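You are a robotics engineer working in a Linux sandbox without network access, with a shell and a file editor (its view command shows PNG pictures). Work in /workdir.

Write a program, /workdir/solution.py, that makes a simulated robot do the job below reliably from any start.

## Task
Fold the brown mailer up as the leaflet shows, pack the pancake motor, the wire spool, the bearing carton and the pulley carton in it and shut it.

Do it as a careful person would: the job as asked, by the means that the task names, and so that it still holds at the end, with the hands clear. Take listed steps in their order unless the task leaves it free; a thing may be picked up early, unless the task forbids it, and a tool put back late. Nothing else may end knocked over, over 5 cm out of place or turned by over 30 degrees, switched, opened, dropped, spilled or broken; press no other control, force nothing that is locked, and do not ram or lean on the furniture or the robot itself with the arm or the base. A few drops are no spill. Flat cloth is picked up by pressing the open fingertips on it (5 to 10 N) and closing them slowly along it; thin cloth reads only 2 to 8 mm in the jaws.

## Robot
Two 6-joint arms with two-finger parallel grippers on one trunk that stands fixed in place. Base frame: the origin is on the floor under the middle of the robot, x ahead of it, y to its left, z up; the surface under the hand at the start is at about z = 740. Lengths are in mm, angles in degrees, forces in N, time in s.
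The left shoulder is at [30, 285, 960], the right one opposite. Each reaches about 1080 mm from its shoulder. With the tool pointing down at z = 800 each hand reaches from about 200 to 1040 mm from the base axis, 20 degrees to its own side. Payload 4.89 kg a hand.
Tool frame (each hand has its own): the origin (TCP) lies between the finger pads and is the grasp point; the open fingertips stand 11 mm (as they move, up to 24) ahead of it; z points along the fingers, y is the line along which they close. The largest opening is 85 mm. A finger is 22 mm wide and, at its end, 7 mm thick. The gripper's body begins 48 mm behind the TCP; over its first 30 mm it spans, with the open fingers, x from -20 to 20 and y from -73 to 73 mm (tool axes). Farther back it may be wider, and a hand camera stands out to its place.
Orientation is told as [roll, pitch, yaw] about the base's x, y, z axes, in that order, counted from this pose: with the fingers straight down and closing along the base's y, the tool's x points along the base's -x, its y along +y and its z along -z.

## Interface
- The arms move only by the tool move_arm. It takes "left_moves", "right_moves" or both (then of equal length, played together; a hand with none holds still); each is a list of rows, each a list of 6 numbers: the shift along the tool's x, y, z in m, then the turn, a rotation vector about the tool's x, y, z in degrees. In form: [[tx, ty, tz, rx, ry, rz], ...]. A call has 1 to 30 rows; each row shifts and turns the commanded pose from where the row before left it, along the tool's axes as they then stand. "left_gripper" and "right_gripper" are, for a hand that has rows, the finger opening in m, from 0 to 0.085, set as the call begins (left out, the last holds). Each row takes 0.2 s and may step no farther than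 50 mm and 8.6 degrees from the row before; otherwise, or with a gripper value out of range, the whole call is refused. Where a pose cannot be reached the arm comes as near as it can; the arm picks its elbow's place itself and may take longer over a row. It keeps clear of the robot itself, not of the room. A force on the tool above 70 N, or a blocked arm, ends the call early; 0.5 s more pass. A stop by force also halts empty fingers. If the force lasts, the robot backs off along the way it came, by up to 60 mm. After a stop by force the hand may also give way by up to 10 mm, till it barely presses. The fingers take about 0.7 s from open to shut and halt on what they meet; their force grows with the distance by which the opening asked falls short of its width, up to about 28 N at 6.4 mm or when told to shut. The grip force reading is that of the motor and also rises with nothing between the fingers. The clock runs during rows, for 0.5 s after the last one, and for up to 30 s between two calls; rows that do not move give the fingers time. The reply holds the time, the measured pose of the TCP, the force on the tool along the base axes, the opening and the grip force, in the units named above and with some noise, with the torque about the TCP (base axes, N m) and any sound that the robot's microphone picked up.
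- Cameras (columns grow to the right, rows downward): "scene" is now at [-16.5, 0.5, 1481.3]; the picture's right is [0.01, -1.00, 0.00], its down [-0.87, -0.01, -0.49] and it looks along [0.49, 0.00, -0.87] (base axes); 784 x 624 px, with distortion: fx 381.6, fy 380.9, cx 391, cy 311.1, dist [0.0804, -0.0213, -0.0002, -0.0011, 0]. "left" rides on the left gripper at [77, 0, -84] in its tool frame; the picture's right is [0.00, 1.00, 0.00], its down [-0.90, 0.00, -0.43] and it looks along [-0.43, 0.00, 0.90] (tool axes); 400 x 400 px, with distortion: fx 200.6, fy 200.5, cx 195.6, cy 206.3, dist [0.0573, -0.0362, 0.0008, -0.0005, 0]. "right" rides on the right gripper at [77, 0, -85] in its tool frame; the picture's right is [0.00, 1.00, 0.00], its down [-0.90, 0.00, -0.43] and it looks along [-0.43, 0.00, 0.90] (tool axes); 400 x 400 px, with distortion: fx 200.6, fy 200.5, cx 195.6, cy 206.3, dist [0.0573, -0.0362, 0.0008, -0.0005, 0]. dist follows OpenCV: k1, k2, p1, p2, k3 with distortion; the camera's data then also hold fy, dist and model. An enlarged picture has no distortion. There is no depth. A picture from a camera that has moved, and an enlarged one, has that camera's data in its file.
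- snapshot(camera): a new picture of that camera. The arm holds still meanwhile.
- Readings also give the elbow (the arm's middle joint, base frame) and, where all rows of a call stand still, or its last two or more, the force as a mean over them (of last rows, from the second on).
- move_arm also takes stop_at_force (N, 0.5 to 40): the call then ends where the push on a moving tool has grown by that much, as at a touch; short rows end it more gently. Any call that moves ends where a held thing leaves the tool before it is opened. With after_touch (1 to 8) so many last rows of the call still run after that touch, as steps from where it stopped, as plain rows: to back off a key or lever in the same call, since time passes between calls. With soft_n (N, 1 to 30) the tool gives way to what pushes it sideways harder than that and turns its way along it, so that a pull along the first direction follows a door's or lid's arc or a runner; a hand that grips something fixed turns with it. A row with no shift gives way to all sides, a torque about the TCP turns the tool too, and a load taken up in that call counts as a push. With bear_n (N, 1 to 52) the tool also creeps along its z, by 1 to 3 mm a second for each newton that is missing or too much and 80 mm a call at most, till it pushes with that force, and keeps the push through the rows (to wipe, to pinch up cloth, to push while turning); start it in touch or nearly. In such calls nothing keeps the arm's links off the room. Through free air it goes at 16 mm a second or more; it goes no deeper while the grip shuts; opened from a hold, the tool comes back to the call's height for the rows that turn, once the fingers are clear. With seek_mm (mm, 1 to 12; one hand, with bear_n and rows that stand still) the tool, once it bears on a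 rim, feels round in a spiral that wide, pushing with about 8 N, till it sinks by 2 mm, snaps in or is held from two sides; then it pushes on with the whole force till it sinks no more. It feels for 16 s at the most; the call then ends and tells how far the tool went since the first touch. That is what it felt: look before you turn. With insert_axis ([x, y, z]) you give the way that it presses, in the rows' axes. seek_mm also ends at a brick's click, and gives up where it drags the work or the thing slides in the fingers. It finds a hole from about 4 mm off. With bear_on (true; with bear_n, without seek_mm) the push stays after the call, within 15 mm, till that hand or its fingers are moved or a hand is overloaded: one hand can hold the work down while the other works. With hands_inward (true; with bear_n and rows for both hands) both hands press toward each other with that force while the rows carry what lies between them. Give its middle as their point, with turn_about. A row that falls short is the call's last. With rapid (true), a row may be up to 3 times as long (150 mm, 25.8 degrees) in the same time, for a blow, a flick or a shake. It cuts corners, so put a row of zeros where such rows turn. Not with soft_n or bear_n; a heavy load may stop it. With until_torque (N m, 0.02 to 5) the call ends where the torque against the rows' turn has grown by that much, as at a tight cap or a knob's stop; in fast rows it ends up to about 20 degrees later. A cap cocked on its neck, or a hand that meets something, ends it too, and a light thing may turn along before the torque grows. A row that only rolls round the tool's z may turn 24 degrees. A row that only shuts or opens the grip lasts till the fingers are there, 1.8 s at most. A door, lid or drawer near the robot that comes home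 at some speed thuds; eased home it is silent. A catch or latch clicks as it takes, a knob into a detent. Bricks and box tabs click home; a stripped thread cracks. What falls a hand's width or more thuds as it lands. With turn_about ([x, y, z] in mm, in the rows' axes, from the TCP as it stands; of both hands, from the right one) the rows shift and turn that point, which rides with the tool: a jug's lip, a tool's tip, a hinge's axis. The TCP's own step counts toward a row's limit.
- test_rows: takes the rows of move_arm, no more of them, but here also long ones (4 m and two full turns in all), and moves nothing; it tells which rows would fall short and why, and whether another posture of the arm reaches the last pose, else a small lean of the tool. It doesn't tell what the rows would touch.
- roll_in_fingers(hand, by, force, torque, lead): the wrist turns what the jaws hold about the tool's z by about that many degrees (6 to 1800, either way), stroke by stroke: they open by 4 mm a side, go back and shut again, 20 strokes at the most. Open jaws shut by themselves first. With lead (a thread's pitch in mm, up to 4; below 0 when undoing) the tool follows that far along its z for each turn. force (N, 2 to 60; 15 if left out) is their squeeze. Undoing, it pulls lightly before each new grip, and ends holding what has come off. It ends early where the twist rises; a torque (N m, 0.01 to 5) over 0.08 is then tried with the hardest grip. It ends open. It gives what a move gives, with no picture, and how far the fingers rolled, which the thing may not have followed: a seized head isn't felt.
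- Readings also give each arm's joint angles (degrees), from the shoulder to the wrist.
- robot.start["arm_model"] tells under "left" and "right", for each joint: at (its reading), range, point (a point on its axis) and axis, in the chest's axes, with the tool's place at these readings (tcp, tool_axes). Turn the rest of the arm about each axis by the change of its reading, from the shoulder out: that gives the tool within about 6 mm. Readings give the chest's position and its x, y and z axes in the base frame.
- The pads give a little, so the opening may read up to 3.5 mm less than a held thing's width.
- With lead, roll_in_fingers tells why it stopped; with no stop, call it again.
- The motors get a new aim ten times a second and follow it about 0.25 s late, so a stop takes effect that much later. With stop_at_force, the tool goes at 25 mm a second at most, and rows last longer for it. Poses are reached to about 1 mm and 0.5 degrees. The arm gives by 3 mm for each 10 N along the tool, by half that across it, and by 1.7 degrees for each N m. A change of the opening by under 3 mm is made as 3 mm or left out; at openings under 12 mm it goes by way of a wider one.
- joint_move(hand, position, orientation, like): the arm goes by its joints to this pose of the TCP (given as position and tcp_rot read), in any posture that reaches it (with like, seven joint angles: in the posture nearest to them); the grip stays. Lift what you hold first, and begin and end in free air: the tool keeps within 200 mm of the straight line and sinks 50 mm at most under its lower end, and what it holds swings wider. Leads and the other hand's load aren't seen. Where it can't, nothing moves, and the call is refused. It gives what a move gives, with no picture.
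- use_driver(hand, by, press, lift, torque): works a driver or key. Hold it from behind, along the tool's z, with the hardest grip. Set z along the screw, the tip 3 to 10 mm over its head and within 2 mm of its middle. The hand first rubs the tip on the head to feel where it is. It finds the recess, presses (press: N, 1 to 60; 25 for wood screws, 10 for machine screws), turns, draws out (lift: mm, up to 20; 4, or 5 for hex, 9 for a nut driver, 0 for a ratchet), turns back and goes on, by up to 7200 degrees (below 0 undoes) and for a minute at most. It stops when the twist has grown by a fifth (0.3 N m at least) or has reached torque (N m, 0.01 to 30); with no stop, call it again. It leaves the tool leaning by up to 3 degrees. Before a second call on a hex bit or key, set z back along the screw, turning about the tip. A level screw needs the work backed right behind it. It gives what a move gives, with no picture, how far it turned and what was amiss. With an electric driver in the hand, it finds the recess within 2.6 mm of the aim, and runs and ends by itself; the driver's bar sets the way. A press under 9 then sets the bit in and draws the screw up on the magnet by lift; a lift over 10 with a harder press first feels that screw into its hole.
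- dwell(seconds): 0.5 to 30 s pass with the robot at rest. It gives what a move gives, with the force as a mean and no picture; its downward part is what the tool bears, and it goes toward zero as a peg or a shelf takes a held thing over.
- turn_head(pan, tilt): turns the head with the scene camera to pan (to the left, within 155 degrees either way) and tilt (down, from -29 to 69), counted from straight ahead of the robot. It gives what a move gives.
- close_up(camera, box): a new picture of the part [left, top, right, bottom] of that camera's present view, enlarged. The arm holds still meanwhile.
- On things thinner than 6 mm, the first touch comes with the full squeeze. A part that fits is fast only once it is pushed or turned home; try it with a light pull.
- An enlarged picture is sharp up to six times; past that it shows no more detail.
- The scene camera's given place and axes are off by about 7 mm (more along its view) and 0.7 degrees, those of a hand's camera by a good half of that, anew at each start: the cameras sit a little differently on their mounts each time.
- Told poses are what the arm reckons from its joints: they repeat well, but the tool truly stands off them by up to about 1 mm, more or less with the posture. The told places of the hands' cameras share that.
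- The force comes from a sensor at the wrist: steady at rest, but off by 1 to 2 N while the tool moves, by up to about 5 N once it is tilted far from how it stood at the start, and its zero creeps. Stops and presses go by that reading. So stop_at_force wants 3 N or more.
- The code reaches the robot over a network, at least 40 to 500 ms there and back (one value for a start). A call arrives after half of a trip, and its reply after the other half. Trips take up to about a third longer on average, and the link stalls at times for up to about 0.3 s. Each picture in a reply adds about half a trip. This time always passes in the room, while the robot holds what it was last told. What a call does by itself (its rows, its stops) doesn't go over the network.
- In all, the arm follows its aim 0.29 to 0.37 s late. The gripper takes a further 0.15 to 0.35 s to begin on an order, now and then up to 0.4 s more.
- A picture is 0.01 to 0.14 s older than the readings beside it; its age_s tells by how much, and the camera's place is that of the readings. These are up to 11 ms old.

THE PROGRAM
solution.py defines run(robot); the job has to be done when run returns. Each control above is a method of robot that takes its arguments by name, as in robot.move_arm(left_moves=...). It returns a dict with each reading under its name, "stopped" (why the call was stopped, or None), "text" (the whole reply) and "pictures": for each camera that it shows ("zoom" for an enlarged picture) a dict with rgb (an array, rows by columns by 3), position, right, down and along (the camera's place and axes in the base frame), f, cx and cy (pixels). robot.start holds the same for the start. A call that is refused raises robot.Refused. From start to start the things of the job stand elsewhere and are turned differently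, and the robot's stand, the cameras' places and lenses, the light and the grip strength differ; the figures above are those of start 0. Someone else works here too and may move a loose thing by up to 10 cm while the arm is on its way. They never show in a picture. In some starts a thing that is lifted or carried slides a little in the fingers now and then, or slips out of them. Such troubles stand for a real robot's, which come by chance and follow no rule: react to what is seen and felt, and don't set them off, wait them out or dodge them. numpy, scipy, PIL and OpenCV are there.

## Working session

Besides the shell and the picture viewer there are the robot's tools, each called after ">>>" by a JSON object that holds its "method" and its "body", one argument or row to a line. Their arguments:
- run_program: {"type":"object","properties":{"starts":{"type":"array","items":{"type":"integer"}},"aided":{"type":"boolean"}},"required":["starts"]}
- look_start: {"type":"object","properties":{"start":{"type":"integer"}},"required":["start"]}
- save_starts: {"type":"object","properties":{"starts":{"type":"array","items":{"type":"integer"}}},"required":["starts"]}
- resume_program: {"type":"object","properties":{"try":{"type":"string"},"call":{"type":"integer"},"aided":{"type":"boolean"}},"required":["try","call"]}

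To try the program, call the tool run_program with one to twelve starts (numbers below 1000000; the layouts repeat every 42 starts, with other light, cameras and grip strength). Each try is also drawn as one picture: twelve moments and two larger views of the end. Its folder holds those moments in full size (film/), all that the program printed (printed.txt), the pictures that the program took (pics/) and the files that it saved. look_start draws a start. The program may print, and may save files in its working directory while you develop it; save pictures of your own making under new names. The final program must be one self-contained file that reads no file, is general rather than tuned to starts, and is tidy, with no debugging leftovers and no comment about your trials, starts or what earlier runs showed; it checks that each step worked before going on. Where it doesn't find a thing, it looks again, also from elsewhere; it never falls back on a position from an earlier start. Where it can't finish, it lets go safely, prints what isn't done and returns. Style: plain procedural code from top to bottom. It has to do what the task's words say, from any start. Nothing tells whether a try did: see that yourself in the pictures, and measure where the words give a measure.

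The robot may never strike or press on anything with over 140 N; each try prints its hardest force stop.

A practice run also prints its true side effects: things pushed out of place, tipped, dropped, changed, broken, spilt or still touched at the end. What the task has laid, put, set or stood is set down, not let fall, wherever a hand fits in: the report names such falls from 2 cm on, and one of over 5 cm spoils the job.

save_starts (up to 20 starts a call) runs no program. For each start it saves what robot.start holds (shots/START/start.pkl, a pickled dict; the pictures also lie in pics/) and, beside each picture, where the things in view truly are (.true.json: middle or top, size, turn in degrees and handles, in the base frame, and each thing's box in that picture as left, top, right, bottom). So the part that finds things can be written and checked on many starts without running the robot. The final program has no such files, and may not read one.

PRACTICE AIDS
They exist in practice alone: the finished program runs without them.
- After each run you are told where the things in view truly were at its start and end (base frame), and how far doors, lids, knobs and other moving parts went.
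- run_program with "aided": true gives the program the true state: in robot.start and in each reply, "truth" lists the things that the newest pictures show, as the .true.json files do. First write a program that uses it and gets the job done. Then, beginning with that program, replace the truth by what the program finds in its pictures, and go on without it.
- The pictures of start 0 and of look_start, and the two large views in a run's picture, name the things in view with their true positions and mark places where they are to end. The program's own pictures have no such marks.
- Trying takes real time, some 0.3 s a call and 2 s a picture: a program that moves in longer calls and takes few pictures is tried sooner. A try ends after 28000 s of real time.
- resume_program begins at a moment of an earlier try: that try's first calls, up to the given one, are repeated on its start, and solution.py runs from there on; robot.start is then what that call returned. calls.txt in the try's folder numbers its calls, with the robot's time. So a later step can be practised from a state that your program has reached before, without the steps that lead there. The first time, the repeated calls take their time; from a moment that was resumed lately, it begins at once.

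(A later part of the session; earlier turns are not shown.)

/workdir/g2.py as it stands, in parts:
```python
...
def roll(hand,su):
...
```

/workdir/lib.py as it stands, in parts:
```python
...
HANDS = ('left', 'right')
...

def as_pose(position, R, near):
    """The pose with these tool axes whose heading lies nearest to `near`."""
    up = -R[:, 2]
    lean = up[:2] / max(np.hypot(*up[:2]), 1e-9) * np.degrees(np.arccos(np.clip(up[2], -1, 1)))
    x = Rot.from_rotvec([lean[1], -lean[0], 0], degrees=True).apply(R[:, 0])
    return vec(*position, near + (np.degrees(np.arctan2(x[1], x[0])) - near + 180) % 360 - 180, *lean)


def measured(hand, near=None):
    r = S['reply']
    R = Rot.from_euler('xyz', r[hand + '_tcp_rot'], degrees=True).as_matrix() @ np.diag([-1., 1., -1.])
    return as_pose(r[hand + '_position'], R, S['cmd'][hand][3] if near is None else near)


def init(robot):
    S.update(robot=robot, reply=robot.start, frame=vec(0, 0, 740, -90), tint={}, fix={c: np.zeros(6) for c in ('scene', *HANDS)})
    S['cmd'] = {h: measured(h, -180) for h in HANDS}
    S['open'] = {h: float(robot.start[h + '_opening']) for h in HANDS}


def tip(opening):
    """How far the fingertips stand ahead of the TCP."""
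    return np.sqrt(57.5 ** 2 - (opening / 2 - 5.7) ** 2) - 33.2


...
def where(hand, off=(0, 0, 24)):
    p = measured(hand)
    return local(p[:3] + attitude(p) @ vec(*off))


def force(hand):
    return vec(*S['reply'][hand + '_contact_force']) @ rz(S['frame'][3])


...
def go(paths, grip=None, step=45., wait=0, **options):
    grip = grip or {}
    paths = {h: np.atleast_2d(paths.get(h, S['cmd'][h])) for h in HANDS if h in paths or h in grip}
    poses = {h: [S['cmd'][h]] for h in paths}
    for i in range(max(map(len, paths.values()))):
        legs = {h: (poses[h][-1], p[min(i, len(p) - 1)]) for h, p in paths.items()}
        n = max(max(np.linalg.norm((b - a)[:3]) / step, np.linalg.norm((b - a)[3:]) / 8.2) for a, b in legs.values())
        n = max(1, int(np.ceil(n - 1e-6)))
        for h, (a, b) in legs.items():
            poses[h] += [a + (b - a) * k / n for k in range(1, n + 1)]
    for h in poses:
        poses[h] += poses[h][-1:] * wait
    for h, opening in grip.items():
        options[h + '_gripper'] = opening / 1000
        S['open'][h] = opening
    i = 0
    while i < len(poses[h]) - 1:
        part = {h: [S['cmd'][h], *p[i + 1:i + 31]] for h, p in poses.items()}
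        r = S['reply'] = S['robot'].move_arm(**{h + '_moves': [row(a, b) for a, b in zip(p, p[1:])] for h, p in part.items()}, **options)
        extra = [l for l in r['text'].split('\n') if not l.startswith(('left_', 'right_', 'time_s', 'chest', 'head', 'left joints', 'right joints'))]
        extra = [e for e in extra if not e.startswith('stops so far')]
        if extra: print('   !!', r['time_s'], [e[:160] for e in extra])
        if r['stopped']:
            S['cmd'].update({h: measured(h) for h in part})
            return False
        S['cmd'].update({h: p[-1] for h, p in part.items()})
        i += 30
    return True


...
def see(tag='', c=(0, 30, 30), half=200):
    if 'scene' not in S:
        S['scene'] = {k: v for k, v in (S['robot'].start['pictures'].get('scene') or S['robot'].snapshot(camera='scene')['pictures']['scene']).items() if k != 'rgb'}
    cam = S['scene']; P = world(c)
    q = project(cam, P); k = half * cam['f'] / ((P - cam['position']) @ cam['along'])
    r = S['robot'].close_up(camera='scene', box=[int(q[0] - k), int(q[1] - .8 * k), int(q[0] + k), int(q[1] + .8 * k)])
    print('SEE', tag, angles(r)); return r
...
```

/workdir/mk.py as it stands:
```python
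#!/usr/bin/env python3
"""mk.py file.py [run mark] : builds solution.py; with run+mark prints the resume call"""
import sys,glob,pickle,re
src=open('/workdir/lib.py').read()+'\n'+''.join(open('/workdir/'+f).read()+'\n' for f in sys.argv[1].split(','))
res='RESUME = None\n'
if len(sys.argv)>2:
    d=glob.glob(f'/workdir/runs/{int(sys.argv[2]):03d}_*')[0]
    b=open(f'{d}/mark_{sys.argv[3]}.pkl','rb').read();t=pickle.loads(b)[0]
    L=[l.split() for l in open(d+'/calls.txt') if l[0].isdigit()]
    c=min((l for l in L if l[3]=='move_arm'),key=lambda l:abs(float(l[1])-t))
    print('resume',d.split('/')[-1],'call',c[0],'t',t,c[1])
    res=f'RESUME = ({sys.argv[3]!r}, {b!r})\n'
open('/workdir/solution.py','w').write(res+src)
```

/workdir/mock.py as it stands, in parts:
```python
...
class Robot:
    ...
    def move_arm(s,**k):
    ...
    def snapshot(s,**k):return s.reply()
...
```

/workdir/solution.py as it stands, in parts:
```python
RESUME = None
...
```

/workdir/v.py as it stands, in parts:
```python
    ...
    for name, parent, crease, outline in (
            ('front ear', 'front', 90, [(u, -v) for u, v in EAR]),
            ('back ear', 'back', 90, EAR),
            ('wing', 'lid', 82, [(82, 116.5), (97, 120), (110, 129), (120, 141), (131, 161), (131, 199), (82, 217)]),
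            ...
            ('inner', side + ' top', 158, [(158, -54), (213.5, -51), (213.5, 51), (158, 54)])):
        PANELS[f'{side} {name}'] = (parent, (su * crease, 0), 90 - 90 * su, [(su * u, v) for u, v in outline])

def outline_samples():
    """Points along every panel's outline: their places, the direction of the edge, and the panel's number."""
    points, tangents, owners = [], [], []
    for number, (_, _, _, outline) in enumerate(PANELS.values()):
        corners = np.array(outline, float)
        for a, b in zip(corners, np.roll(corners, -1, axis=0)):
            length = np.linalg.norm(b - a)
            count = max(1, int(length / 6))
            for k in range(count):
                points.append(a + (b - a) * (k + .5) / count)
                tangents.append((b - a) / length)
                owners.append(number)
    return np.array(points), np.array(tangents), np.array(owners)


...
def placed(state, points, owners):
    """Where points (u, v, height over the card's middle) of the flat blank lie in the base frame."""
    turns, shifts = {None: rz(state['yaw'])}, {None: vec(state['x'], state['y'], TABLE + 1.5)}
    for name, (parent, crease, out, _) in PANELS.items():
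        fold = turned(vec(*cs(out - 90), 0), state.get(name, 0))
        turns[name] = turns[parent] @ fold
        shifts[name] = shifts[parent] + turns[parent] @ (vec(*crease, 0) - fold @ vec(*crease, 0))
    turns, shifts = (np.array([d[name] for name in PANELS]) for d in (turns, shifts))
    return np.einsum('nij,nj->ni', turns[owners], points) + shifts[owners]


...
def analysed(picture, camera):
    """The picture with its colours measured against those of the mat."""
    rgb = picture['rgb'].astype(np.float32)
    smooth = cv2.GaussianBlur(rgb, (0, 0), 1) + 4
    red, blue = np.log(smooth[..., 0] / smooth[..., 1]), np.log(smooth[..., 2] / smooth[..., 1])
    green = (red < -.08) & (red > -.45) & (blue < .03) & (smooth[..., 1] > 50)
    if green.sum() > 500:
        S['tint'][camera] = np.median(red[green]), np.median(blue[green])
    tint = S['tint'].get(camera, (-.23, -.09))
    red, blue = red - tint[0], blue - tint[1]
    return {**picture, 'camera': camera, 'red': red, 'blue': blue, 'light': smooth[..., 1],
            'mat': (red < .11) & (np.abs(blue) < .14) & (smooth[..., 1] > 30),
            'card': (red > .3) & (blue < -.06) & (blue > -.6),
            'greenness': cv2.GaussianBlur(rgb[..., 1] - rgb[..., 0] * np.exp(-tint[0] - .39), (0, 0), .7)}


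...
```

```bash
cd /workdir && grep -h '!!' runs/0*/printed.txt | cut -c1-260 | sort | uniq | head -8; echo; grep -hE "SNAP|SEE|==|up|free|^(12|30|42|28) " runs/026_start0/printed.txt | cut -c1-170 | head -30; echo; grep -hE "SNAP|SEE|==|lift" runs/020_start0/printed.txt | cut -c1-190 | head -12;  grep -hE "SNAP|SEE|==|lift|pinch|hold" runs/021_start0/printed.txt | cut -c1-170 | head -32
```

```text
   !! 10.7 ['stopped in row 7 (right hand): the force on the tool changed by as much as was asked; the commanded pose now l']
   !! 10.8 ['stopped in row 3 (left hand): the held thing left the tool; the commanded pose is now the measured one']
   !! 11.9 stopped in row 10 (left hand): the force on the tool changed by as much as was asked; the commanded pose now lies on the row's line, as far along as the tool got ["stopped in row 10 (left hand): the force on the tool changed by as much as was asked;
   !! 251.5 ['stopped in row 1 (left hand): the held thing left the tool; the commanded pose is now the measured one']
   !! 257.8 ["right hand out of reach, approached as far as the arm can: row 1 (row 1: the arm can't take that pose from this posture; short by 0.0 mm and 3.0 degrees)"]
   !! 259.4 ['stopped in row 6 (right hand): the held thing left the tool; the commanded pose is now the measured one']
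   !! 272.7 ["right hand out of reach, approached as far as the arm can: row 1 (row 1: the arm can't take that pose from this posture; short by 0.0 mm and 4.0 degrees)"]
   !! 278.1 ['heard: click, click']

== sideL
SNAP l  M[0. 1. 1.] -91/0 BW=88 FW=88 LFE=91 RFE=90 RIW=86 ROW=90 RWT=93
28 [-7.7 -0.5  1.5] LIW=14 LWT=14 RIW=86 ROW=90 RWT=93
42 [-6.8 -1.7  3.3] LIW=27 LWT=15 RIW=87 ROW=90 RWT=93
free [ 0.1 -0.5  0.6] LIW=9 RIW=87 ROW=90 RWT=93
12 [-0.6  0.  -0.1] LIW=13 LOW=6 LWT=5 RIW=87 ROW=90 RWT=93
30 [-2.3  0.6  0. ] LIW=19 LOW=19 LWT=10 RIW=87 ROW=90 RWT=93
up [-1.4  0.2  0.4] LIW=14 LOW=88 LWT=7 RIW=87 ROW=90 RWT=93
SNAP l  M[-1.  1.  1.] -90/0 BW=88 FW=88 LFE=91 LIW=23 LOW=90 LWT=58 RFE=90 RIW=87 ROW=90 RWT=93
SNAP l  M[-1.  1.  1.] -90/0 BW=88 FW=88 L=-21 LIW=10 LWT=30 RFE=90 RIW=87 ROW=90 RWT=93
== rollL
SNAP l  M[-1.  2.  1.] -90/0 BW=88 FW=88 LFE=91 LIW=12 LOW=90 LWT=37 RFE=90 RIW=87 ROW=90 RWT=93
SNAP l  M[-1.  2.  8.] -90/4 BW=88 FW=88 LOW=84 LWT=11 RFE=90 RIW=87 ROW=90 RWT=93
== fin2
SEE box M[-225.  -88.   59.] -180/38 BW=88 FW=88 L=-23 LFE=89 LIW=4 LOW=34 LWT=16 RWT=93 TF=4

== front
 lift 0:r54.5 N7.0 T-3.2 | 10:r53.1 N7.4 T3.5 | 20:r51.8 N7.2 T6.4 | 30:r50.4 N9.4 T6.7 | 40:r49.6 N11.9 T6.0
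SNAP r  M[0.1 1.  1. ] -82/0 FW=157 LFE=-62 RFE=-62
== carry
SNAP r  M[0.1 1.  2. ] -82/0 FW=94 LFE=-44 RFE=-44
== tuck
 lift 0:r48.5 N8.5 T0.4 | 10:r47.5 N9.2 T1.7 | 20:r46.7 N13.4 T3.6 | 30:r47.1 N14.9 T7.1 | 40:r47.9 N15.5 T9.1
== pull
SNAP l  M[-1.  1.  1.] -90/0 FW=90 LFE=-44 RFE=-44
== back
SNAP l  M[-2.  1.  1.] -90/0 FW=90 LFE=-44 RFE=-44
SNAP l free M[-1.  0.  2.] -90/0 FW=90 LFE=-44 RFE=-44
== tuck
hold t=63 |r [ 29.2 137.    5.9] e15.1 F[10.5 -7.8 33.4] o0
 lift 0:r48.5 N8.4 T0.7 | 10:r47.5 N7.7 T3.2 | 20:r46.2 N8.8 T4.9 | 30:r45.3 N9.6 T5.8 | 40:r44.6 N8.4 T5.2
pinch t=80 |l [-14.5 224.5  26.6] e5.3 F[ 0.8 -0.5 10.8] o3
hold t=88 |r [ 9.9 -8.6  5.7] e14.0 F[13.9 -5.4 34. ] o0
== pull
SNAP l  M[-1.  1.  1.] -89/0 BW=62 FW=90 L=41 LFE=-44 RFE=-44 TF=-12
== back
SNAP l  M[-2.  1.  1.] -89/0 BW=139 FW=90 L=-46 LBE=-7 LFE=-44 RBE=-7 RFE=-44
SNAP l free M[-2. -1.  1.] -89/0 BW=143 FW=90 L=-22 LBE=-14 RBE=-14 TF=4
SNAP l  M[ -2. -12.   1.] -89/0 BW=148 FW=90 L=-21 LBE=-22 RBE=-22 TF=5
SNAP l  M[ -2. -20.   1.] -90/0 BW=90 L=-20 RBE=-32 RFE=-44 TF=5
== carry2
SNAP r  M[ -2. -20.   1.] -90/0 BW=90 FW=90 L=-20 RBE=-32 RFE=-44 TF=5
pinch t=141 |r [ 35.  -55.7  27.5] e0.9 F[ 0.4 -0.  -0.3] o3
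== earsL
hold t=154 |r [38.9  1.6  4.5] e16.8 F[ 9.6 -8.1 36.2] o0
SNAP l  M[-1.  1.  1.] -90/0 BW=82 FW=90 LBE=149 LFE=-43 RBE=-32 RFE=-43
SNAP l  M[-2.  2.  1.] -90/0 BW=82 FW=86 LBE=87 LFE=158 RBE=-32 RFE=-43
== earsR
hold t=195 |l [-44.4  -1.    4.8] e12.9 F[-1.1 -7.6 36.4] o0
SNAP r  M[-3.  1.  1.] -90/0 BW=81 FW=86 LBE=86 LFE=91 RBE=148 RFE=-43
SNAP r  M[-2.  2.  1.] -90/0 BW=81 FW=87 LBE=86 LFE=91 RBE=87 RFE=153
SEE ears M[-2.  2.  1.] -90/0 BW=81 FW=86 L=-21 LBE=86 LFE=91
== sideR
SNAP r  M[0. 0. 1.] -91/0 BW=81 FW=86 LBE=86 LFE=91 RBE=87 RFE=89
SNAP r  M[0. 0. 1.] -91/0 BW=81 FW=86 LBE=86 LFE=91 RBE=87 RFE=89
SNAP r  M[0. 0. 1.] -91/0 BW=81 FW=86 L=-21 LBE=86 LFE=91 RBE=87 RFE=89
SNAP r  M[0. 0. 1.] -91/0 BW=81 FW=86 L=-21 LBE=86 LFE=91 RBE=87 RFE=89
== rollR
SNAP r  M[0. 0. 1.] -91/0 BW=81 FW=86 LBE=86 LFE=91 RBE=87 RFE=89
SNAP r  M[0. 0. 1.] -91/0 BW=81 FW=86 LBE=86 LFE=91 RBE=87 RFE=89
```

```bash
cd /workdir && cat > m1.py <<'E'
"""Folds a roll-end tuck-top mailer with two arms, packs four spares in it and shuts it.

Places on the mailer are told in its own frame: u to the right, v toward the lid, w up from the table.
Directions in the plane are degrees from u. A pose is (x, y, z, heading of the camera's side, lean toward x,
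lean toward y) in the base frame. Folded card springs back by two fifths, so every crease is bent well past
the angle that it is to keep.
"""
import re

import cv2
import numpy as np
from scipy.ndimage import map_coordinates
from scipy.spatial.transform import Rotation

L, R = HANDS = 'left', 'right'
SIDE = {L: -1, R: 1}
OTHER = {L: R, R: L}
TABLE = 740
PARK = {L: (440, 450, 970, -270, 0, 0), R: (430, -120, 970, -90, 0, 0)}
NEAR, FAR = (305, 205, -90), (455, 205, -90)  # where the mailer has room behind it, and in front of it
TRIES = 3
S = {}  # the robot, its last reply, the commanded poses and what is known of the mailer and the cameras


# ---------------------------------------------------------------- geometry

def vec(*x):
    return np.array(x, float)


def cs(deg):
    return vec(np.cos(np.radians(deg)), np.sin(np.radians(deg)))


def turned(axis, deg):
    c, s = cs(deg)
    x, y, z = axis
    return c * np.eye(3) + s * np.array([[0, -z, y], [z, 0, -x], [-y, x, 0]]) + (1 - c) * np.outer(axis, axis)


def rz(deg):
    return turned((0, 0, 1), deg)


def wrapped(deg, near, period=360):
    return near + (deg - near + period / 2) % period - period / 2


def attitude(pose):
    """The tool's axes at a pose, as columns."""
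    return Rotation.from_rotvec([-pose[5], pose[4], 0], degrees=True).as_matrix() @ rz(pose[3]) @ np.diag([1., -1, -1])


def as_pose(position, axes, heading):
    """The pose with these tool axes whose heading lies nearest to the given one."""
    up = -axes[:, 2]
    lean = up[:2] / max(np.hypot(*up[:2]), 1e-9) * np.degrees(np.arccos(np.clip(up[2], -1, 1)))
    x = Rotation.from_rotvec([lean[1], -lean[0], 0], degrees=True).apply(axes[:, 0])
    return vec(*position, wrapped(np.degrees(np.arctan2(x[1], x[0])), heading), *lean)


def box_frame():
    return S['box']['x'], S['box']['y'], S['box']['yaw']


def local(point):
    x, y, yaw = box_frame()
    return (point - vec(x, y, TABLE)) @ rz(yaw)


def at(point, cam, lean=(0, 0), spot=(0, 0, 24), tilt=0, frame=None):
    """The pose that puts a spot of the tool (by default the shut fingertips) at a point of the mailer's frame.

    cam: direction of the camera's side; lean: direction and angle; tilt: a further lean toward the robot.
    """
    x, y, yaw = frame or box_frame()
    axes = rz(yaw) @ turned((1, 0, 0), tilt) @ attitude((0, 0, 0, cam, *(cs(lean[0]) * lean[1])))
    return as_pose(vec(x, y, TABLE) + rz(yaw) @ vec(*point) - axes @ vec(*spot), axes, cam + yaw)


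def moved(pose, shift):
    return pose + vec(*(rz(S['box']['yaw']) @ vec(*shift)), 0, 0, 0)


def tip(opening):
    """How far the fingertips stand ahead of the TCP."""
    return np.sqrt(57.5 ** 2 - (opening / 2 - 5.7) ** 2) - 33.2


def pad(cam, toward, opening, back=0):
    """The end of the pad of the finger that stands in this direction from the tool's middle."""
    return 0, opening / 2 * np.sign(cs(cam - 90) @ cs(toward)), tip(opening) + back


def flank(cam, toward):
    """The outer edge of the shut fingertips in this direction."""
    return 0, 6.5 * np.sign(cs(cam - 90) @ cs(toward)), 24


def bulge(direction, cam, lean, tilt=0):
    """How far the shut fingertips stand out from their middle in a direction."""
    corners = np.array([(x, s * y, z) for x in (-11, 11) for s in (-1, 1) for y, z in ((6.5, 0), (13, -6))])
    return (corners @ attitude(at((0, 0, 0), cam, lean, tilt=tilt, frame=(0, 0, 0))).T @ direction).max()


def arc(crease, out, angle, radius, behind=0):
    """A point on a flap that has been raised from the table by an angle, or so far behind it."""
    c, s = cs(angle)
    return vec(*(vec(*crease) + cs(out) * (radius * c + behind * s)), 1.5 + radius * s - behind * c)


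def on_lid(u, along, inside, opening):
    """A point of the lid, counted from its hinge, when it stands open by an angle."""
    c, s = cs(opening)
    return vec(u, 56.5 - along * c - inside * s, 59.5 + along * s - inside * c)


# ---------------------------------------------------------------- moving

def measured(hand, heading):
    axes = Rotation.from_euler('xyz', S['reply'][hand + '_tcp_rot'], degrees=True).as_matrix() @ np.diag([-1., 1, -1])
    return as_pose(S['reply'][hand + '_position'], axes, heading)


def force(hand):
    return vec(*S['reply'][hand + '_contact_force']) @ rz(S['box']['yaw'])


def gap(hand):
    return S['reply'][hand + '_opening']


def row(a, b):
    axes = attitude(a)
    turn = Rotation.from_matrix(axes.T @ attitude(b)).as_rotvec(degrees=True)
    return np.r_[axes.T @ (b[:3] - a[:3]) / 1000, turn].tolist()


def go(paths, grip=None, step=45, wait=0):
    """Move hands through their poses together, in rows of at most `step` mm, then stand for `wait` rows."""
    grip = grip or {}
    paths = {h: np.atleast_2d(paths.get(h, S['cmd'][h])) for h in HANDS if h in paths or h in grip}
    plan = [dict(S['cmd'])]
    for i in range(max(map(len, paths.values()))):
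        start = plan[-1]
        ways = {h: path[min(i, len(path) - 1)] - start[h] for h, path in paths.items()}
        rows = max(max(np.linalg.norm(w[:3]) / step, np.linalg.norm(w[3:]) / 8.2, 1) for w in ways.values())
        rows = int(np.ceil(rows - 1e-6))
        plan += [{**start, **{h: start[h] + w * k / rows for h, w in ways.items()}} for k in range(1, rows + 1)]
    plan = plan[1:] + plan[-1:] * wait
    orders = {h + '_gripper': opening / 1000 for h, opening in grip.items()}
    while plan:
        part = [S['cmd']] + plan[:30]
        moves = {h + '_moves': [row(a[h], b[h]) for a, b in zip(part, part[1:])] for h in paths}
        reply = S['reply'] = S['robot'].move_arm(**moves, **orders)
        S['clicks'] += str(reply.get('heard')).count('click')
        if not reply['stopped']:
            S['cmd'], plan = dict(part[-1]), plan[30:]
            continue
        for h in HANDS:
            if h in paths or np.linalg.norm(force(h)) < 8:
                S['cmd'][h] = measured(h, S['cmd'][h][3])
        if 'left the tool' not in reply['text']:
            raise RuntimeError('a hand met something')
        rest = plan[min(int(re.search(r'stopped in row (\d+)', reply['text'])[1]), len(plan)) - 1:]
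        return go({h: [poses[h] for poses in rest] for h in HANDS}, grip)


def shift(hand, by, **options):
    go({hand: moved(S['cmd'][hand], by)}, **options)


def dwell(seconds):
    S['reply'] = S['robot'].dwell(seconds=seconds)


def park(*hands):
    go({h: moved(S['cmd'][h], (0, 0, max(0, TABLE + 175 - S['cmd'][h][2]))) for h in hands})
    go({h: PARK[h] for h in hands})


def let_go():
    """Free both hands of the card, draw them back along their fingers and park them."""
    pinching = {h: 30 for h in HANDS if 1.5 < gap(h) < 20}
    if pinching:
        go({}, pinching, wait=2)
    go({h: S['cmd'][h] - vec(*attitude(S['cmd'][h])[:, 2], 0, 0, 0) * 90 for h in HANDS}, step=25)
    park(L, R)


def require(condition, trouble):
    if not condition:
        raise RuntimeError(trouble)


# ---------------------------------------------------------------- the mailer's shape

def mirrored(half):
    return half + [(-u, v) for u, v in half[::-1]]


def blank():
    """Each panel's parent, a point of its crease, its direction from the crease, and its outline when flat."""
    panels = {
        'base': (None, (0, 0), 0, mirrored([(93.3, -56.5), (93.3, 56.5)])),
        'front': ('base', (0, -56.5), -90, mirrored([(90, -114.5), (90, -56.5)])),
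        'back': ('base', (0, 56.5), 90, mirrored([(90, 56.5), (90, 114.5)])),
        'lid': ('back', (0, 114.5), 90, mirrored([(82, 114.5), (82, 224)])),
        'tuck': ('lid', (0, 224), 90, mirrored([(77, 224), (77, 256), (71.5, 269), (56, 275.6)])),
    }
    ear = [(90, 58), (138, 58), (142, 62), (142, 97.5), (117, 110.3), (90, 112.4)]
    wing = [(82, 117), (96, 121), (109, 130.5), (118, 142), (131, 163), (131, 199), (82, 217)]
    for side, su in SIDE.items():
        for name, parent, crease, outline in (
                ('front ear', 'front', 90, [(u, -v) for u, v in ear]),
                ('back ear', 'back', 90, ear),
                ('wing', 'lid', 82, wing),
                ('outer', 'base', 93.3, [(93.3, -57.5), (151.3, -57.5), (151.3, 57.5), (93.3, 57.5)]),
                ('top', side + ' outer', 151.3, [(151.3, -54), (158, -54), (158, 54), (151.3, 54)]),
                ('inner', side + ' top', 158, [(158, -54), (213.9, -50.7), (213.9, 50.7), (158, 54)])):
            panels[f'{side} {name}'] = parent, (su * crease, 0), 90 - 90 * su, [(su * u, v) for u, v in outline]
    return panels


def outline_samples():
    """Points along every panel's outline: their places, the direction of the edge, and the panel's number."""
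    points, tangents, owners = [], [], []
    for number, (_, _, _, outline) in enumerate(PANELS.values()):
        corners = np.array([(u, v, 0.) for u, v in outline])
        for a, b in zip(corners, np.roll(corners, -1, axis=0)):
            length = np.linalg.norm(b - a)
            count = max(1, int(length / 6))
            points += [a + (b - a) * (k + .5) / count for k in range(count)]
            tangents += [(b - a) / length] * count
            owners += [number] * count
    return np.array(points), np.array(tangents), np.array(owners)


PANELS = blank()
POINTS, TANGENTS, OWNERS = outline_samples()
FACES = POINTS - (0, 0, 1.5), POINTS + (0, 0, 1.5)


def placed(box, points, owners=OWNERS):
    """Where points of the flat blank lie in the base frame, given the box's place and crease angles."""
    turns, shifts = {None: rz(box['yaw'])}, {None: vec(box['x'], box['y'], TABLE + 1.5)}
    for name, (parent, crease, out, _) in PANELS.items():
        fold = turned(vec(*cs(out - 90), 0), box[name]) if box.get(name) else np.eye(3)
        turns[name] = turns[parent] @ fold
        shifts[name] = shifts[parent] + turns[parent] @ (vec(*crease, 0) - fold @ vec(*crease, 0))
    turns, shifts = (np.array([table[name] for name in PANELS]) for table in (turns, shifts))
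    return np.einsum('nij,nj->ni', turns[owners], points) + shifts[owners]


def expect(angles, spread=0):
    """Note the angles that creases should now have, and by how much they may differ."""
    S['box'].update(angles)
    S['spread'].update(dict.fromkeys(angles, spread))


# ---------------------------------------------------------------- seeing

def project(view, points):
    """The pixels of base-frame points; not a number for those far outside the picture."""
    x, y, z = (np.subtract(points, view['position']) @ view[axis] for axis in ('right', 'down', 'along'))
    z = np.where(z > np.hypot(x, y) / 1.7, z, np.nan)
    x, y = x / z, y / z
    k1, k2, p1, p2, k3 = view['dist']
    r2 = x * x + y * y
    gain = 1 + k1 * r2 + k2 * r2 ** 2 + k3 * r2 ** 3
    x, y = x * gain + 2 * p1 * x * y + p2 * (r2 + 2 * x * x), y * gain + p1 * (r2 + 2 * y * y) + 2 * p2 * x * y
    return np.stack([x * view['f'] + view['cx'], y * view['fy'] + view['cy']], axis=-1)


def unproject(view, pixels, height):
    """The (x, y) at which the rays of pixels pass a height."""
    lens = np.array([[view['f'], 0, view['cx']], [0, view['fy'], view['cy']], [0, 0, 1]])
    flat = cv2.undistortPoints(np.reshape(pixels, (-1, 1, 2)).astype(float), lens, np.array(view['dist']))[:, 0]
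    rays = flat @ [view['right'], view['down']] + view['along']
    return (view['position'] + rays * (height - view['position'][2]) / rays[:, 2:])[:, :2]


def corrected(view, fix):
    """The view with its camera shifted along, and turned about, its own axes."""
    axes = np.array([view['right'], view['down'], view['along']])
    right, down, along = Rotation.from_rotvec(fix[3:], degrees=True).as_matrix() @ axes
    return {**view, 'position': view['position'] + fix[:3] @ axes, 'right': right, 'down': down, 'along': along}


def analysed(view, camera):
    """The view with its colours told against those of the mat, which takes out the camera's colour cast."""
    rgb = view['rgb'].astype(np.float32)
    red, light, blue = cv2.split(cv2.GaussianBlur(rgb, (0, 0), 1) + 4)
    red, blue = np.log(red / light), np.log(blue / light)
    green = (red < -.08) & (red > -.45) & (blue < .03) & (light > 50)
    if green.sum() > 2000:
        S['tint'][camera] = np.median(red[green]), np.median(blue[green])
    tint = S['tint'].get(camera, (-.23, -.09))
    red, blue = red - tint[0], blue - tint[1]
    return {**corrected(view, S['fix'][camera]), 'red': red, 'blue': blue, 'light': light,
            'mat': (red < .11) & (np.abs(blue) < .14) & (light > 30),
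            'card': (red > .3) & (blue < -.06) & (blue > -.6),
            'greenness': cv2.GaussianBlur(rgb[..., 1] - rgb[..., 0] * np.exp(-tint[0] - .39), (0, 0), .7)}


def picture(camera):
    return analysed(S['robot'].snapshot(camera=camera)['pictures'][camera], camera)


def sample(image, pixels, order=0):
    pixels = np.nan_to_num(pixels, nan=-9)
    return map_coordinates(image.astype(np.float32), [pixels[..., 1], pixels[..., 0]], order=order)


def silhouette(view, box):
    body = np.zeros(view['mat'].shape, np.uint8)
    faces = np.array([project(view, placed(box, face)) for face in FACES])
    seen = np.isfinite(faces).all(axis=(0, 2))
    for number in np.unique(OWNERS[seen]):
        corners = faces[:, seen & (OWNERS == number)].reshape(-1, 2)
        cv2.fillConvexPoly(body, cv2.convexHull((corners * 8).astype(np.int32)), 1, shift=3)
    return body


def outline_matches(view, box, reach):
    """Points of the mailer's silhouette, each with the place near it where the picture passes from card to mat."""
    under, over, ahead = (project(view, placed(box, points)) for points in (*FACES, FACES[1] + TANGENTS))
    seen = np.isfinite(under + over + ahead).all(axis=1)
    normals = (ahead - over)[:, ::-1] * (1, -1) / np.linalg.norm(ahead - over, axis=1, keepdims=True)
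    for number in np.unique(OWNERS[seen]):
        own = seen & (OWNERS == number)
        normals[own] *= np.sign(np.sum((over[own] - over[own].mean(axis=0)) * normals[own], axis=1))[:, None]
    upper = np.sum((over - under) * normals, axis=1, keepdims=True) > 0
    points, pixels = np.where(upper, FACES[1], FACES[0]), np.where(upper, over, under)
    body = silhouette(view, box)
    free = seen & (sample(body, pixels + 2 * normals) + sample(body, pixels + 5 * normals) == 0)
    steps = np.arange(-reach - 4, reach + 4.1, .5)
    lines = pixels[:, None] + steps[:, None] * normals[:, None]
    green, mat, card = sample(view['greenness'], lines, 1), sample(view['mat'], lines) > 0, sample(view['card'], lines) > 0
    rise, steps = green[:, 9:-7] - green[:, 7:-9], steps[8:-8]
    before, after = np.roll(rise, 1, axis=1), np.roll(rise, -1, axis=1)
    edges = mat[:, 14:-2] & (card[:, 3:-13] | card[:, :-16]) & (rise > 3) & (rise >= before) & (rise > after)
    edges[:, [0, -1]] = False
    best = np.arange(len(rise)), np.argmax(edges * rise * (1 - .5 * np.abs(steps) / reach), axis=1)
    offsets = (steps + .25 * (after - before) / np.maximum(2 * rise - before - after, 1e-3))[best]
    found = free & edges[best]
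    shown = free & (mat | card)[:, [0, -1]].all(axis=1)
    return points[found], OWNERS[found], (pixels + offsets[:, None] * normals)[found], normals[found], np.sum(shown | found)


def fit(views, box, spread, mount=0., reaches=(14, 8, 4, 2.5)):
    """Fit the box's entries named in `spread`, and the camera's mount, to the outline that the views show.

    Gives the box, the mount's correction and the share of the outline that lies where it should.
    """
    start = np.r_[[box[name] for name in spread], np.zeros(6 if mount else 0)]
    sigma = np.r_[list(spread.values()), mount * vec(1, 1, 1, .12, .12, .12)][:len(start)]

    def unpacked(x):
        return {**box, **dict(zip(spread, x))}, [corrected(view, x[-6:]) if mount else view for view in views]

    def misses(x):
        now, seen = unpacked(x)
        return np.nan_to_num(np.concatenate([np.sum((project(view, placed(now, points, owners)) - edge) * normals, axis=1)
                                             for view, (points, owners, edge, normals, _) in zip(seen, matches)]))

    x = start.copy()
    for reach in reaches:
        now, seen = unpacked(x)
        matches = [outline_matches(view, now, reach) for view in seen]
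        for _ in range(3):
            miss = misses(x)
            slopes = np.stack([(misses(x + step) - miss) * 100 for step in np.eye(len(x)) / 100], axis=1)
            weights = 1 / (1 + (miss * 4 / reach) ** 2)
            x -= np.linalg.solve(slopes.T * weights @ slopes + np.diag(sigma ** -2.),
                                 slopes.T @ (weights * miss) + (x - start) / sigma ** 2)
    return unpacked(x)[0], x[-6:], np.sum(np.abs(misses(x)) < 1.5) / max(sum(match[4] for match in matches), 40)


def search(view, box, reach=120, turn=40):
    """The place and turn near the box's at which it covers most card and least mat."""
    middles = np.array([POINTS[OWNERS == number].mean(axis=0) for number in range(len(PANELS))])[OWNERS]
    inside = (POINTS + (middles - POINTS) * np.resize((.15, .6), len(POINTS))[:, None])[::3]
    worth = cv2.GaussianBlur(view['card'] - 2 * view['mat'].astype(np.float32), (0, 0), 2)
    shifts = np.array([(dx, dy, 0) for dx in range(-reach, reach + 1, 8) for dy in range(-reach, reach + 1, 8)])
    yaws = box['yaw'] + np.arange(-turn, turn + 1, 5)
    scores = np.array([sample(worth, project(view, placed({**box, 'yaw': yaw}, inside, OWNERS[::3]) + shifts[:, None])).sum(axis=1)
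                       for yaw in yaws])
    i, j = np.unravel_index(scores.argmax(), scores.shape)
    return {**box, 'x': box['x'] + shifts[j, 0], 'y': box['y'] + shifts[j, 1], 'yaw': yaws[i]}


def likeliest(view, box, name, low, high):
    """The angle of a crease at which the mailer covers most card and least mat; in doubt, the expected one."""
    angles = np.r_[box[name], np.arange(low, high + 1, 4)]
    worth = view['card'].astype(int) - view['mat']
    scores = [np.sum(worth * silhouette(view, {**box, name: angle})) - 3 * abs(angle - box[name]) for angle in angles]
    return angles[np.argmax(scores)]


def match(view, doubts):
    """The box as a view shows it, and how well that fits. `doubts` gives ranges for creases that may have failed."""
    spread = {name: width for name, width in S['spread'].items() if width}
    results = []
    for wide in (False, True):
        box, _, quality = fit([view], search(view, S['box']) if wide else S['box'], spread)
        if doubts:
            for name, (low, high) in doubts.items():
                box[name] = likeliest(view, box, name, low, high)
            box, _, quality = fit([view], box, spread)
        results.append((quality, box))
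        if quality > .75:
            break
    return max(results, key=lambda result: result[0])


def look(hand, doubts=None):
    """Bring the mailer's place and angles up to date from a hand's camera; if need be, from higher up."""
    pose = S['cmd'][hand]
    for rise in (0, 60, 120):
        if rise:
            go({hand: moved(pose, (0, 0, rise))})
        quality, box = match(picture(hand), doubts)
        if quality > .55:
            S['box'] = box
            return
    raise RuntimeError('the mailer was not where it should be')


def find_mailer():
    """Find the blank from the head; then each hand views it from three sides, which also shows how its camera sits."""
    view = picture('scene')
    box, _, quality = fit([view], search(view, S['box'], 200, 55), {'x': 20, 'y': 20, 'yaw': 10}, reaches=(6, 3))
    require(quality > .4, 'the flat mailer was not seen')
    S['box'] = box
    for hand in HANDS:
        su, views, frame = SIDE[hand], [], box_frame()
        for point, cam in (((-60 * su, 40, 150), -90 - 90 * su), ((0, 70, 200), -90), ((60 * su, 40, 150), -90 + 90 * su)):
            go({hand: at(point, cam, frame=frame)}, {hand: 85}, wait=1)
            views.append(picture(hand))
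        box, fix, quality = fit(views, S['box'], {'x': 20, 'y': 20, 'yaw': 5}, 4., (24, 12, 6, 3, 2.5))
        require(quality > .75, 'the views of the mailer did not agree')
        S['box'], S['fix'][hand] = box, S['fix'][hand] + fix
        if hand == L:
            park(L)

E
cat > m2.py <<'E'

# ---------------------------------------------------------------- folding

def hold(hand, point, cam, lean, newton=38, above=(0, 0, 100), top=3):
    """Press the mailer down with the shut fingers, after a last look at it."""
    def touch():
        return at((*point, top + bulge((0, 0, -1), cam, lean)), cam, lean)

    go({hand: moved(touch(), above)}, {hand: 0})
    if above[2] >= 70:
        look(hand)
    go({hand: [moved(touch(), above), moved(touch(), (0, 0, 6))]})
    idle = force(hand)
    c, s = cs(lean[1])
    give = -vec(*(cs(lean[0]) * s * c * .13), .3 * c * c + .17 * s * s)  # the arm's, per newton
    go({hand: moved(touch(), give * newton)}, step=5)
    for _ in range(2):
        lacking = newton - (force(hand) - idle)[2]
        if lacking > 5:
            shift(hand, give * lacking, step=5)


def lift(hand, crease, out, length, cam):
    """Raise a flat flap by rubbing a pad up its edge, then hook the fingertip under it.

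    Gives the function that places this fingertip by the flap's angle and the distance from its crease.
    """
    def finger(angle, radius, behind=2, lower=0):
        return at(arc(crease, out, angle, radius, behind) - (0, 0, lower), cam, (out, 4.5), pad(cam, out, 60))

    go({hand: finger(0, length + 8, -90)}, {hand: 60})
    look(hand)
    go({hand: [finger(0, length + 8, -70), finger(0, length + 8, -5)]})
    idle = force(hand)
    radius, angle = length - 3.5, 0
    go({hand: [finger(0, length + 3, 2.3), finger(0, radius)]}, step=3)
    while angle < 40:
        push = (force(hand) - idle) @ vec(*(cs(out) * cs(angle)[0]), cs(angle)[1])
        if angle and push < 2:
            break
        radius += np.clip((push - 12) / 3.5, -2, 2)
        angle += 10
        go({hand: [finger(angle - 5, radius), finger(angle, radius)]}, step=5)
    go({hand: [finger(angle, length + 6), finger(angle / 2, length + 10), finger(0, length + 8, 0)]}, step=20)
    go({hand: [finger(a, length - 3, 1.5, 9) for a in (12, 24, 36, 48, 60)] + [finger(70, length - 3, 1.5, 15)]}, step=9)
    return finger


def pinch(hand):
    go({}, {hand: 0}, wait=3)
    require(1.5 < gap(hand) < 8, 'the fingers missed the card')


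def fold_front():
    def pusher(angle):
        upright = arc((50, -56.5), -90, angle, 58, 1.5) - (0, 0, 12)
        return at(upright if angle <= 90 else arc((50, -56.5), -90, angle, 46, 1.5), 0, spot=flank(0, 90))

    park(R)
    hold(L, (-25, 20), -180, (110, 25))
    if S['box']['front'] < 25:
        finger = lift(R, (35, -56.5), -90, 58, 0)
        go({R: [finger(45, 58, 1.5, 9), finger(20, 68, 1.5), finger(20, 68, 1.5, -50)]}, step=30)
    go({R: [moved(pusher(28), (0, -14, 50)), moved(pusher(28), (0, -14, 0))]}, {R: 0})
    go({R: [pusher(angle) for angle in np.linspace(28, 174, 13)]}, step=14)
    dwell(6)
    go({R: [pusher(angle) for angle in (150, 125, 100, 80)] + [moved(pusher(80), (0, -5, 60))]})
    shift(L, (0, 0, 100))
    park(L)
    expect({'front': 91}, 4)
    expect({'left front ear': -44, 'right front ear': -44}, 10)
    go({R: at((35, -56.5, 130), 0)}, {R: 40})
    look(R, {'front': (0, 100)})
    require(S['box']['front'] > 80, 'the front wall did not stay up')


def carry(goal):
    """Slide the mailer by its front wall to a place on the table."""
    go({R: at((35, -56.5, 130), 0)}, {R: 40})
    look(R)
    go({R: [at((35, -56.5, 90), 0), at((35, -56.5, 28), 0)]})
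    pinch(R)
    shift(R, (0, 0, 2))
    go({R: [at((35, -56.5, w), 0, frame=goal) for w in (30, 28)]}, step=20)
    S['box'].update(zip(('x', 'y', 'yaw'), goal))
    go({}, {R: 40}, wait=2)
    go({R: at((35, -56.5, 130), 0)})
    look(R)
    require(np.all(np.abs(np.subtract(box_frame(), goal)) < (15, 15, 6)), 'the mailer slid from the fingers')


def raise_lid():
    """Take the tuck flap and pull the lid and the back wall up by it."""
    def by_tuck(angle):
        return at(arc((-15, 56.5), 90, angle, 167.5 - 4.5 * min(1, angle / 25)) + (0, 0, 20), -180)

    hold(R, (30, 135), 0, (-50, 27))
    lift(L, (-15, 224), 90, 52, -180)
    go({L: at((-15, 224, 21.5), -180)}, {L: 0}, step=6, wait=2)
    pinch(L)
    shift(R, (0, 0, 50))
    go({R: at((10, 20, 80), -60, (-75, 20))})
    hold(R, (10, -10), -90, (-75, 18), above=(0, 0, 40))
    go({L: [by_tuck(angle) for angle in np.linspace(8, 89, 8)]}, step=15)
    dwell(4)
    held = gap(L) > 1.5
    go({L: [by_tuck(70), by_tuck(50)]}, step=25)
    go({}, {L: 60}, wait=2)
    shift(L, (0, 0, 45))
    require(held, 'the tuck flap slid from the fingers')


def fold_back():
    """Push the back wall far over from behind; the holding hand bends the lid back on the way."""
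    def behind(v, w, lean):
        return at((-5, v, w), -180, (90, lean), flank(-180, -90))

    def pusher(angle):
        return behind(*arc((0, 56.5), 90, angle, 49, 1.5)[1:], 48)

    def presser(angle, lean):
        return at(arc((-5, 56.5), 90, angle, 46, 1.5), -180, (90, lean))

    go({L: [behind(215, 195, 10), behind(205, 130, 30), behind(150, 55, 48), behind(112, 28, 48)]}, {L: 0})
    go({L: [pusher(angle) for angle in (*range(38, 111, 12), 120, 130, 140, 146)]}, step=12)
    dwell(3)
    go({R: [moved(S['cmd'][R], (3, -10, 40)), moved(S['cmd'][R], (40, -25, 90)), at((200, -20, 170), -60, (-30, 10))]}, step=20)
    go({L: [presser(150, 38), presser(160, 28), presser(172, 20)]}, step=6)
    dwell(6)
    go({L: [presser(150, 35), presser(130, 45), pusher(100), pusher(75), behind(150, 60, 45), behind(190, 110, 40)]}, step=25)
    go({L: at((-120, 170, 220), -150, (120, 25)), R: at((60, -70, 150), 0)}, {R: 40})
    S['box']['x'] -= 15
    expect({'back': 89}, 4)
    expect({'lid': -21, 'tuck': 5}, 5)
    expect({'left back ear': -32, 'right back ear': -32}, 10)
    look(R, {'back': (20, 100)})
    require(S['box']['back'] > 75, 'the back wall did not stay up')


def hold_base(hand):
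    """Hold the base down inside the box, clear of the side on which the other hand works."""
    su = SIDE[hand]
    hold(hand, (45 * su, 0), -90 + 90 * su, (90 - 90 * su, 14), above=(0, 0, 120))


def sweep_ear(hand, sv):
    su = SIDE[hand]

    def finger(angle, back=0):
        c, s = cs(angle)
        along, inward = vec(su * c, -sv * s, 0), vec(-su * s, -sv * c, 0)
        toward = su * (np.interp(angle, (-60, 20), (54, 45)) if sv > 0 else 30), sv * np.interp(angle, (0, 150), (4, -16))
        lean = np.degrees(np.arctan2(toward[1], toward[0])), np.hypot(*toward)
        crease = vec(su * 90, sv * 57.5, np.interp(angle, (0, 60), (14, 18)))
        return at(crease + 38 * along - (1.5 + bulge(inward, -90, lean)) * inward, -90, lean, (0, 0, 24 + back))

    go({hand: [finger(-62, 110 if sv < 0 else 70), finger(-62)]}, {hand: 0})
    go({hand: [finger(angle) for angle in np.linspace(-50, 155, 15)]}, step=14)
    dwell(5)
    go({hand: [finger(angle) for angle in (130, 105, 80, 65)] + [finger(65, 110)]}, step=25)


def fold_ears(hand):
    su, ears = SIDE[hand], [hand + ' back ear', hand + ' front ear']
    go({hand: at((220 * su, 105, 120), -100, (90 - 90 * su, 45)), OTHER[hand]: at((-60 * su, 0, 130), -90 - 90 * su, (90 + 90 * su, 10))})
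    hold_base(OTHER[hand])
    sweep_ear(hand, 1)
    sweep_ear(hand, -1)
    expect(dict.fromkeys(ears, 88))
    go({hand: at((190 * su, 0, 120), -90)}, {hand: 50})
    look(hand, dict.fromkeys(ears, (-48, 88)))
    require(min(S['box'][ear] for ear in ears) > 60, 'an ear did not stay in')


def side_pad(hand, point, lean, opening=50):
    """The pose with the outer finger's pad at a point (distance from the middle, ..., height) beside the box."""
    su = SIDE[hand]
    return at((su * point[0], 0, point[-1]), -90, (90 - 90 * su, lean), pad(-90, 90 - 90 * su, opening))


def raise_side(hand):
    """Lift a side flap's end, scoop the flap upright and start the crease at the top of its wall."""
    su, length = SIDE[hand], 120.2

    def flap(angle, radius, lean=4.5, behind=2):
        return side_pad(hand, arc((93.3, 0), 0, angle, radius, behind), lean)

    def end(angle, more=0):
        return side_pad(hand, arc((155, 0), 0, angle, radius - 61.7 + more, 2), 4.5 + angle / 3)

    def top(angle, distance, lean):
        return side_pad(hand, arc((93.3, 0), 0, angle, distance, 1.5) + (0, 0, 58), lean)

    go({hand: [flap(0, length + 8, behind=-70), flap(0, length + 8, behind=-5)]}, {hand: 50})
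    idle, radius = force(hand), length - 3
    go({hand: [flap(0, length + 3, behind=2.3), flap(0, radius)]}, step=3)
    for _ in range(3):
        excess = (force(hand) - idle)[0] * su - 9
        if abs(excess) > 2:
            radius += np.clip(excess / 3.5, -2.5, 2.5)
            go({hand: flap(0, radius)}, step=3)
    go({hand: [end(angle, -angle / 30) for angle in range(7, 43, 7)]}, step=5, wait=5)
    go({hand: [end(36, 3), end(28, 10), flap(3, length + 10, 15), flap(0, length + 8, 20, -1.5)]}, step=15)
    go({hand: [flap(0, radius, 24, -2), flap(5, radius - 2, 36), flap(12, radius - 5, 48)]}, step=6)
    go({hand: [flap(20, radius - 8, 52), flap(30, radius - 16, 52)]}, step=8)
    go({hand: [flap(45, 92, 50), flap(65, 84, 45), flap(80, 82, 45), flap(93, 82, 45)]}, step=12)
    go({hand: [top(110, 25, 40), top(130, 26, 30), top(150, 27, 15), top(170, 29, 2)]}, step=7)
    dwell(3)
    go({hand: [top(150, 28, 10), top(120, 32, 20), flap(75, 92, 30), flap(60, 100, 35), side_pad(hand, (175, 125), 45)]}, step=20)
    expect({hand + ' outer': 52, hand + ' top': 30, hand + ' inner': 10}, 6)
    look(hand, {hand + ' outer': (0, 80)})
    require(S['box'][hand + ' outer'] > 35, 'the side flap did not come up')


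def roll_side(hand):
    """Roll the inner wall over the ears between the two fingers, then press its tabs into their slots."""
    su, walls = SIDE[hand], (hand + ' outer', hand + ' top', hand + ' inner')

    def fingers(u, w, lean, opening=40):
        return side_pad(hand, (u, w), lean, opening)

    S['clicks'] = 0
    go({hand: [fingers(190, 80, 55), fingers(175, 45, 60)]}, {hand: 40})
    go({hand: [fingers(130, 45, 60), fingers(110, 45, 60), fingers(95, 45, 58)]}, step=12)
    go({hand: [fingers(94, 44, 25), fingers(94, 40, 10), fingers(94.5, 30, 0)]}, step=6)
    go({hand: fingers(94.5, 16, 0, 27)}, {hand: 27}, step=6)
    go({hand: [fingers(94.8, 18, 0, 20), fingers(94.8, 20, 0, 14), fingers(94.8, 22, 0, 9), fingers(94.8, 24, 0, 9)]}, {hand: 0}, step=6, wait=2)
    require(gap(hand) < 12, 'the inner wall jammed')
    go({}, {hand: 30}, wait=1)
    go({hand: at((su * 88, 0, 85), -90)})
    go({hand: at((su * 88, 0, 70), -90)}, {hand: 0}, wait=2)
    go({hand: at((su * 88, 0, 49), -90)}, step=4, wait=3)
    go({hand: [at((su * 88, 0, 100), -90), at((su * 130, 0, 140), -90)]})
    expect(dict(zip(walls, (89.5, 93, 87))))
    look(hand, {hand + ' outer': (30, 90)})
    require(S['clicks'] and S['box'][walls[0]] > 80, 'the tabs did not click in')


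def change_sides(holder):
    shift(OTHER[holder], (10 * SIDE[OTHER[holder]], 0, 120))
    su = SIDE[holder]
    go({OTHER[holder]: at((-215 * su, 0, 110), -90), holder: at((55 * su, 0, 125), -90 + 90 * su, (90 - 90 * su, 10))})
    hold_base(holder)


# ---------------------------------------------------------------- packing

# name: size, size of the bright top, place in the box, camera's side, width across the fingers, height of the tips, lean
ITEMS = {
    'wire spool': ((44, 44, 18), (44, 44), (2, 24), -90, 44, 6, 16),
    'bearing carton': ((46, 30, 18), (38, 24), (2, -21), -90, 46, 6, 0),
    'pancake motor': ((42, 42, 30), (42, 42), (-49, 0), 0, 42, 11, 0),
    'pulley carton': ((42, 28, 20), (35, 22), (50, 0), 0, 28, 7, 0),
}


def pack(name):
    _, _, place, cam, width, depth, lean = ITEMS[name]

    def grasp(point, frame=None):
        return at(point, cam, (-90, lean), (0, 0, tip(width)), frame=frame)

    go({R: (380, -170, 930, -180, 0, 0)}, {R: 85})
    frame, floor = find_item(name)
    go({R: grasp((0, 0, floor + 70), frame)}, {R: width + 24})
    frame, floor = find_item(name)
    go({R: [grasp((0, 0, floor + 55), frame), grasp((0, 0, floor + depth), frame)]}, step=25)
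    go({}, {R: width - 8}, wait=2)
    require(abs(gap(R) - width) < 5, 'the fingers missed the ' + name)
    go({R: grasp((0, 0, 90), frame)})
    look(L)
    go({R: [grasp((190, -20, 95)), grasp((*place, 85))]})
    require(abs(gap(R) - width) < 5, f'the {name} slid from the fingers')
    picture(R)
    go({R: grasp((*place, 12 + depth))}, step=20)
    go({R: grasp((*place, 2.5 + depth))}, step=4)
    go({}, {R: width + 5}, wait=2)
    go({R: grasp((*place, 110))}, step=25)
    picture(R)
    go({R: grasp((190, -20, 120))})


def ready_to_pack():
    shift(R, (10, 0, 120))
    go({L: at((-200, -30, 150), -180, (180, 20)), R: at((200, -20, 150), -60)}, {L: 85})
    expect({'front': 89, 'back': 89})


# ---------------------------------------------------------------- shutting

def on_tuck(hand, opening, bend, distance):
    """The pose that has the tuck flap between the fingers, so far from its crease."""
    su, tilt = SIDE[hand], 90 - opening + bend
    point = on_lid(-45 * su, 109.5, 0, opening) + distance * vec(0, -cs(tilt)[1], cs(tilt)[0])
    return at(point, -90 + 90 * su, (90 - 90 * su, 22), tilt=tilt)


def hold_lid(hand):
    def over(distance):
        return on_tuck(hand, 180 - S['box']['back'] - S['box']['lid'], S['box']['tuck'], distance)

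    go({hand: [over(110), over(75)]}, {hand: 70})
    look(hand)
    go({hand: [over(70), over(14)]}, step=25)
    pinch(hand)
    go({hand: on_tuck(hand, 107, 2, 10)}, step=3)


def fold_wing(hand):
    su, holder = SIDE[hand], OTHER[hand]
    lean = 90 - 90 * su, 68

    def finger(angle, back=0):
        c, s = cs(angle)
        along, inward = (on_lid(u, 0, n, 107) - on_lid(0, 0, 0, 107) for u, n in ((su * c, s), (-su * s, c)))
        point = on_lid(su * 82, 60, 0, 107) + 36 * along - (1.5 + bulge(inward, -90, lean, -17)) * inward
        return at(point, -90, lean, (0, 0, 24 + back), -17)

    go({holder: at((-150 * su, 90, 310), -90 - 90 * su, (90 + 90 * su, 22))})
    go({hand: at((250 * su, 90, 200), -90, (lean[0], 55))})
    hold_lid(holder)
    go({hand: [finger(-20, 90), finger(-20)]}, {hand: 0})
    go({hand: [finger(angle) for angle in np.linspace(-8, 166, 15)]}, step=12)
    dwell(6)
    go({hand: [finger(angle) for angle in (140, 115, 90, 75)] + [finger(75, 90)]}, step=25)
    expect({hand + ' wing': 99})
    look(hand, {hand + ' wing': (0, 100)})
    if hand == L:
        go({}, {holder: 60}, wait=2)
        go({holder: [on_tuck(holder, 111, 5, 110), at((150, 100, 300), 0, (0, 22))]})
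    require(S['box'][hand + ' wing'] > 60, 'the wing did not stay in')


def fold_tuck():
    hold(R, (97.8, -15), 0, (0, 26), 28, (30, 0, 70), 54)
    go({L: [on_tuck(L, *angles, 14) for angles in ((112, 10), (122, 30), (130, 55), (134, 80), (134, 100), (134, 116))]}, step=12)
    dwell(5)
    held = gap(L) > 1.5
    go({L: [on_tuck(L, 128, 90, 14), on_tuck(L, 118, 64, 14)]}, step=15)
    go({}, {L: 30}, wait=2)
    go({L: on_tuck(L, 118, 64, 85)})
    expect({'lid': -24, 'tuck': 64}, 5)
    require(held, 'the tuck flap slid from the fingers')


def lower_lid():
    def finger(opening):
        return at(on_lid(0, 92, -1.5, opening), -180, (90, np.interp(opening, (40, 120), (0, 40))), flank(-180, -90))

    go({L: [at((-30, 20, 290), -180, (180, 15)), at((-20, 150, 230), -180, (120, 15))]}, {L: 0})
    go({L: [finger(opening) for opening in (130, 115, 100, 88, 80)]}, step=20)
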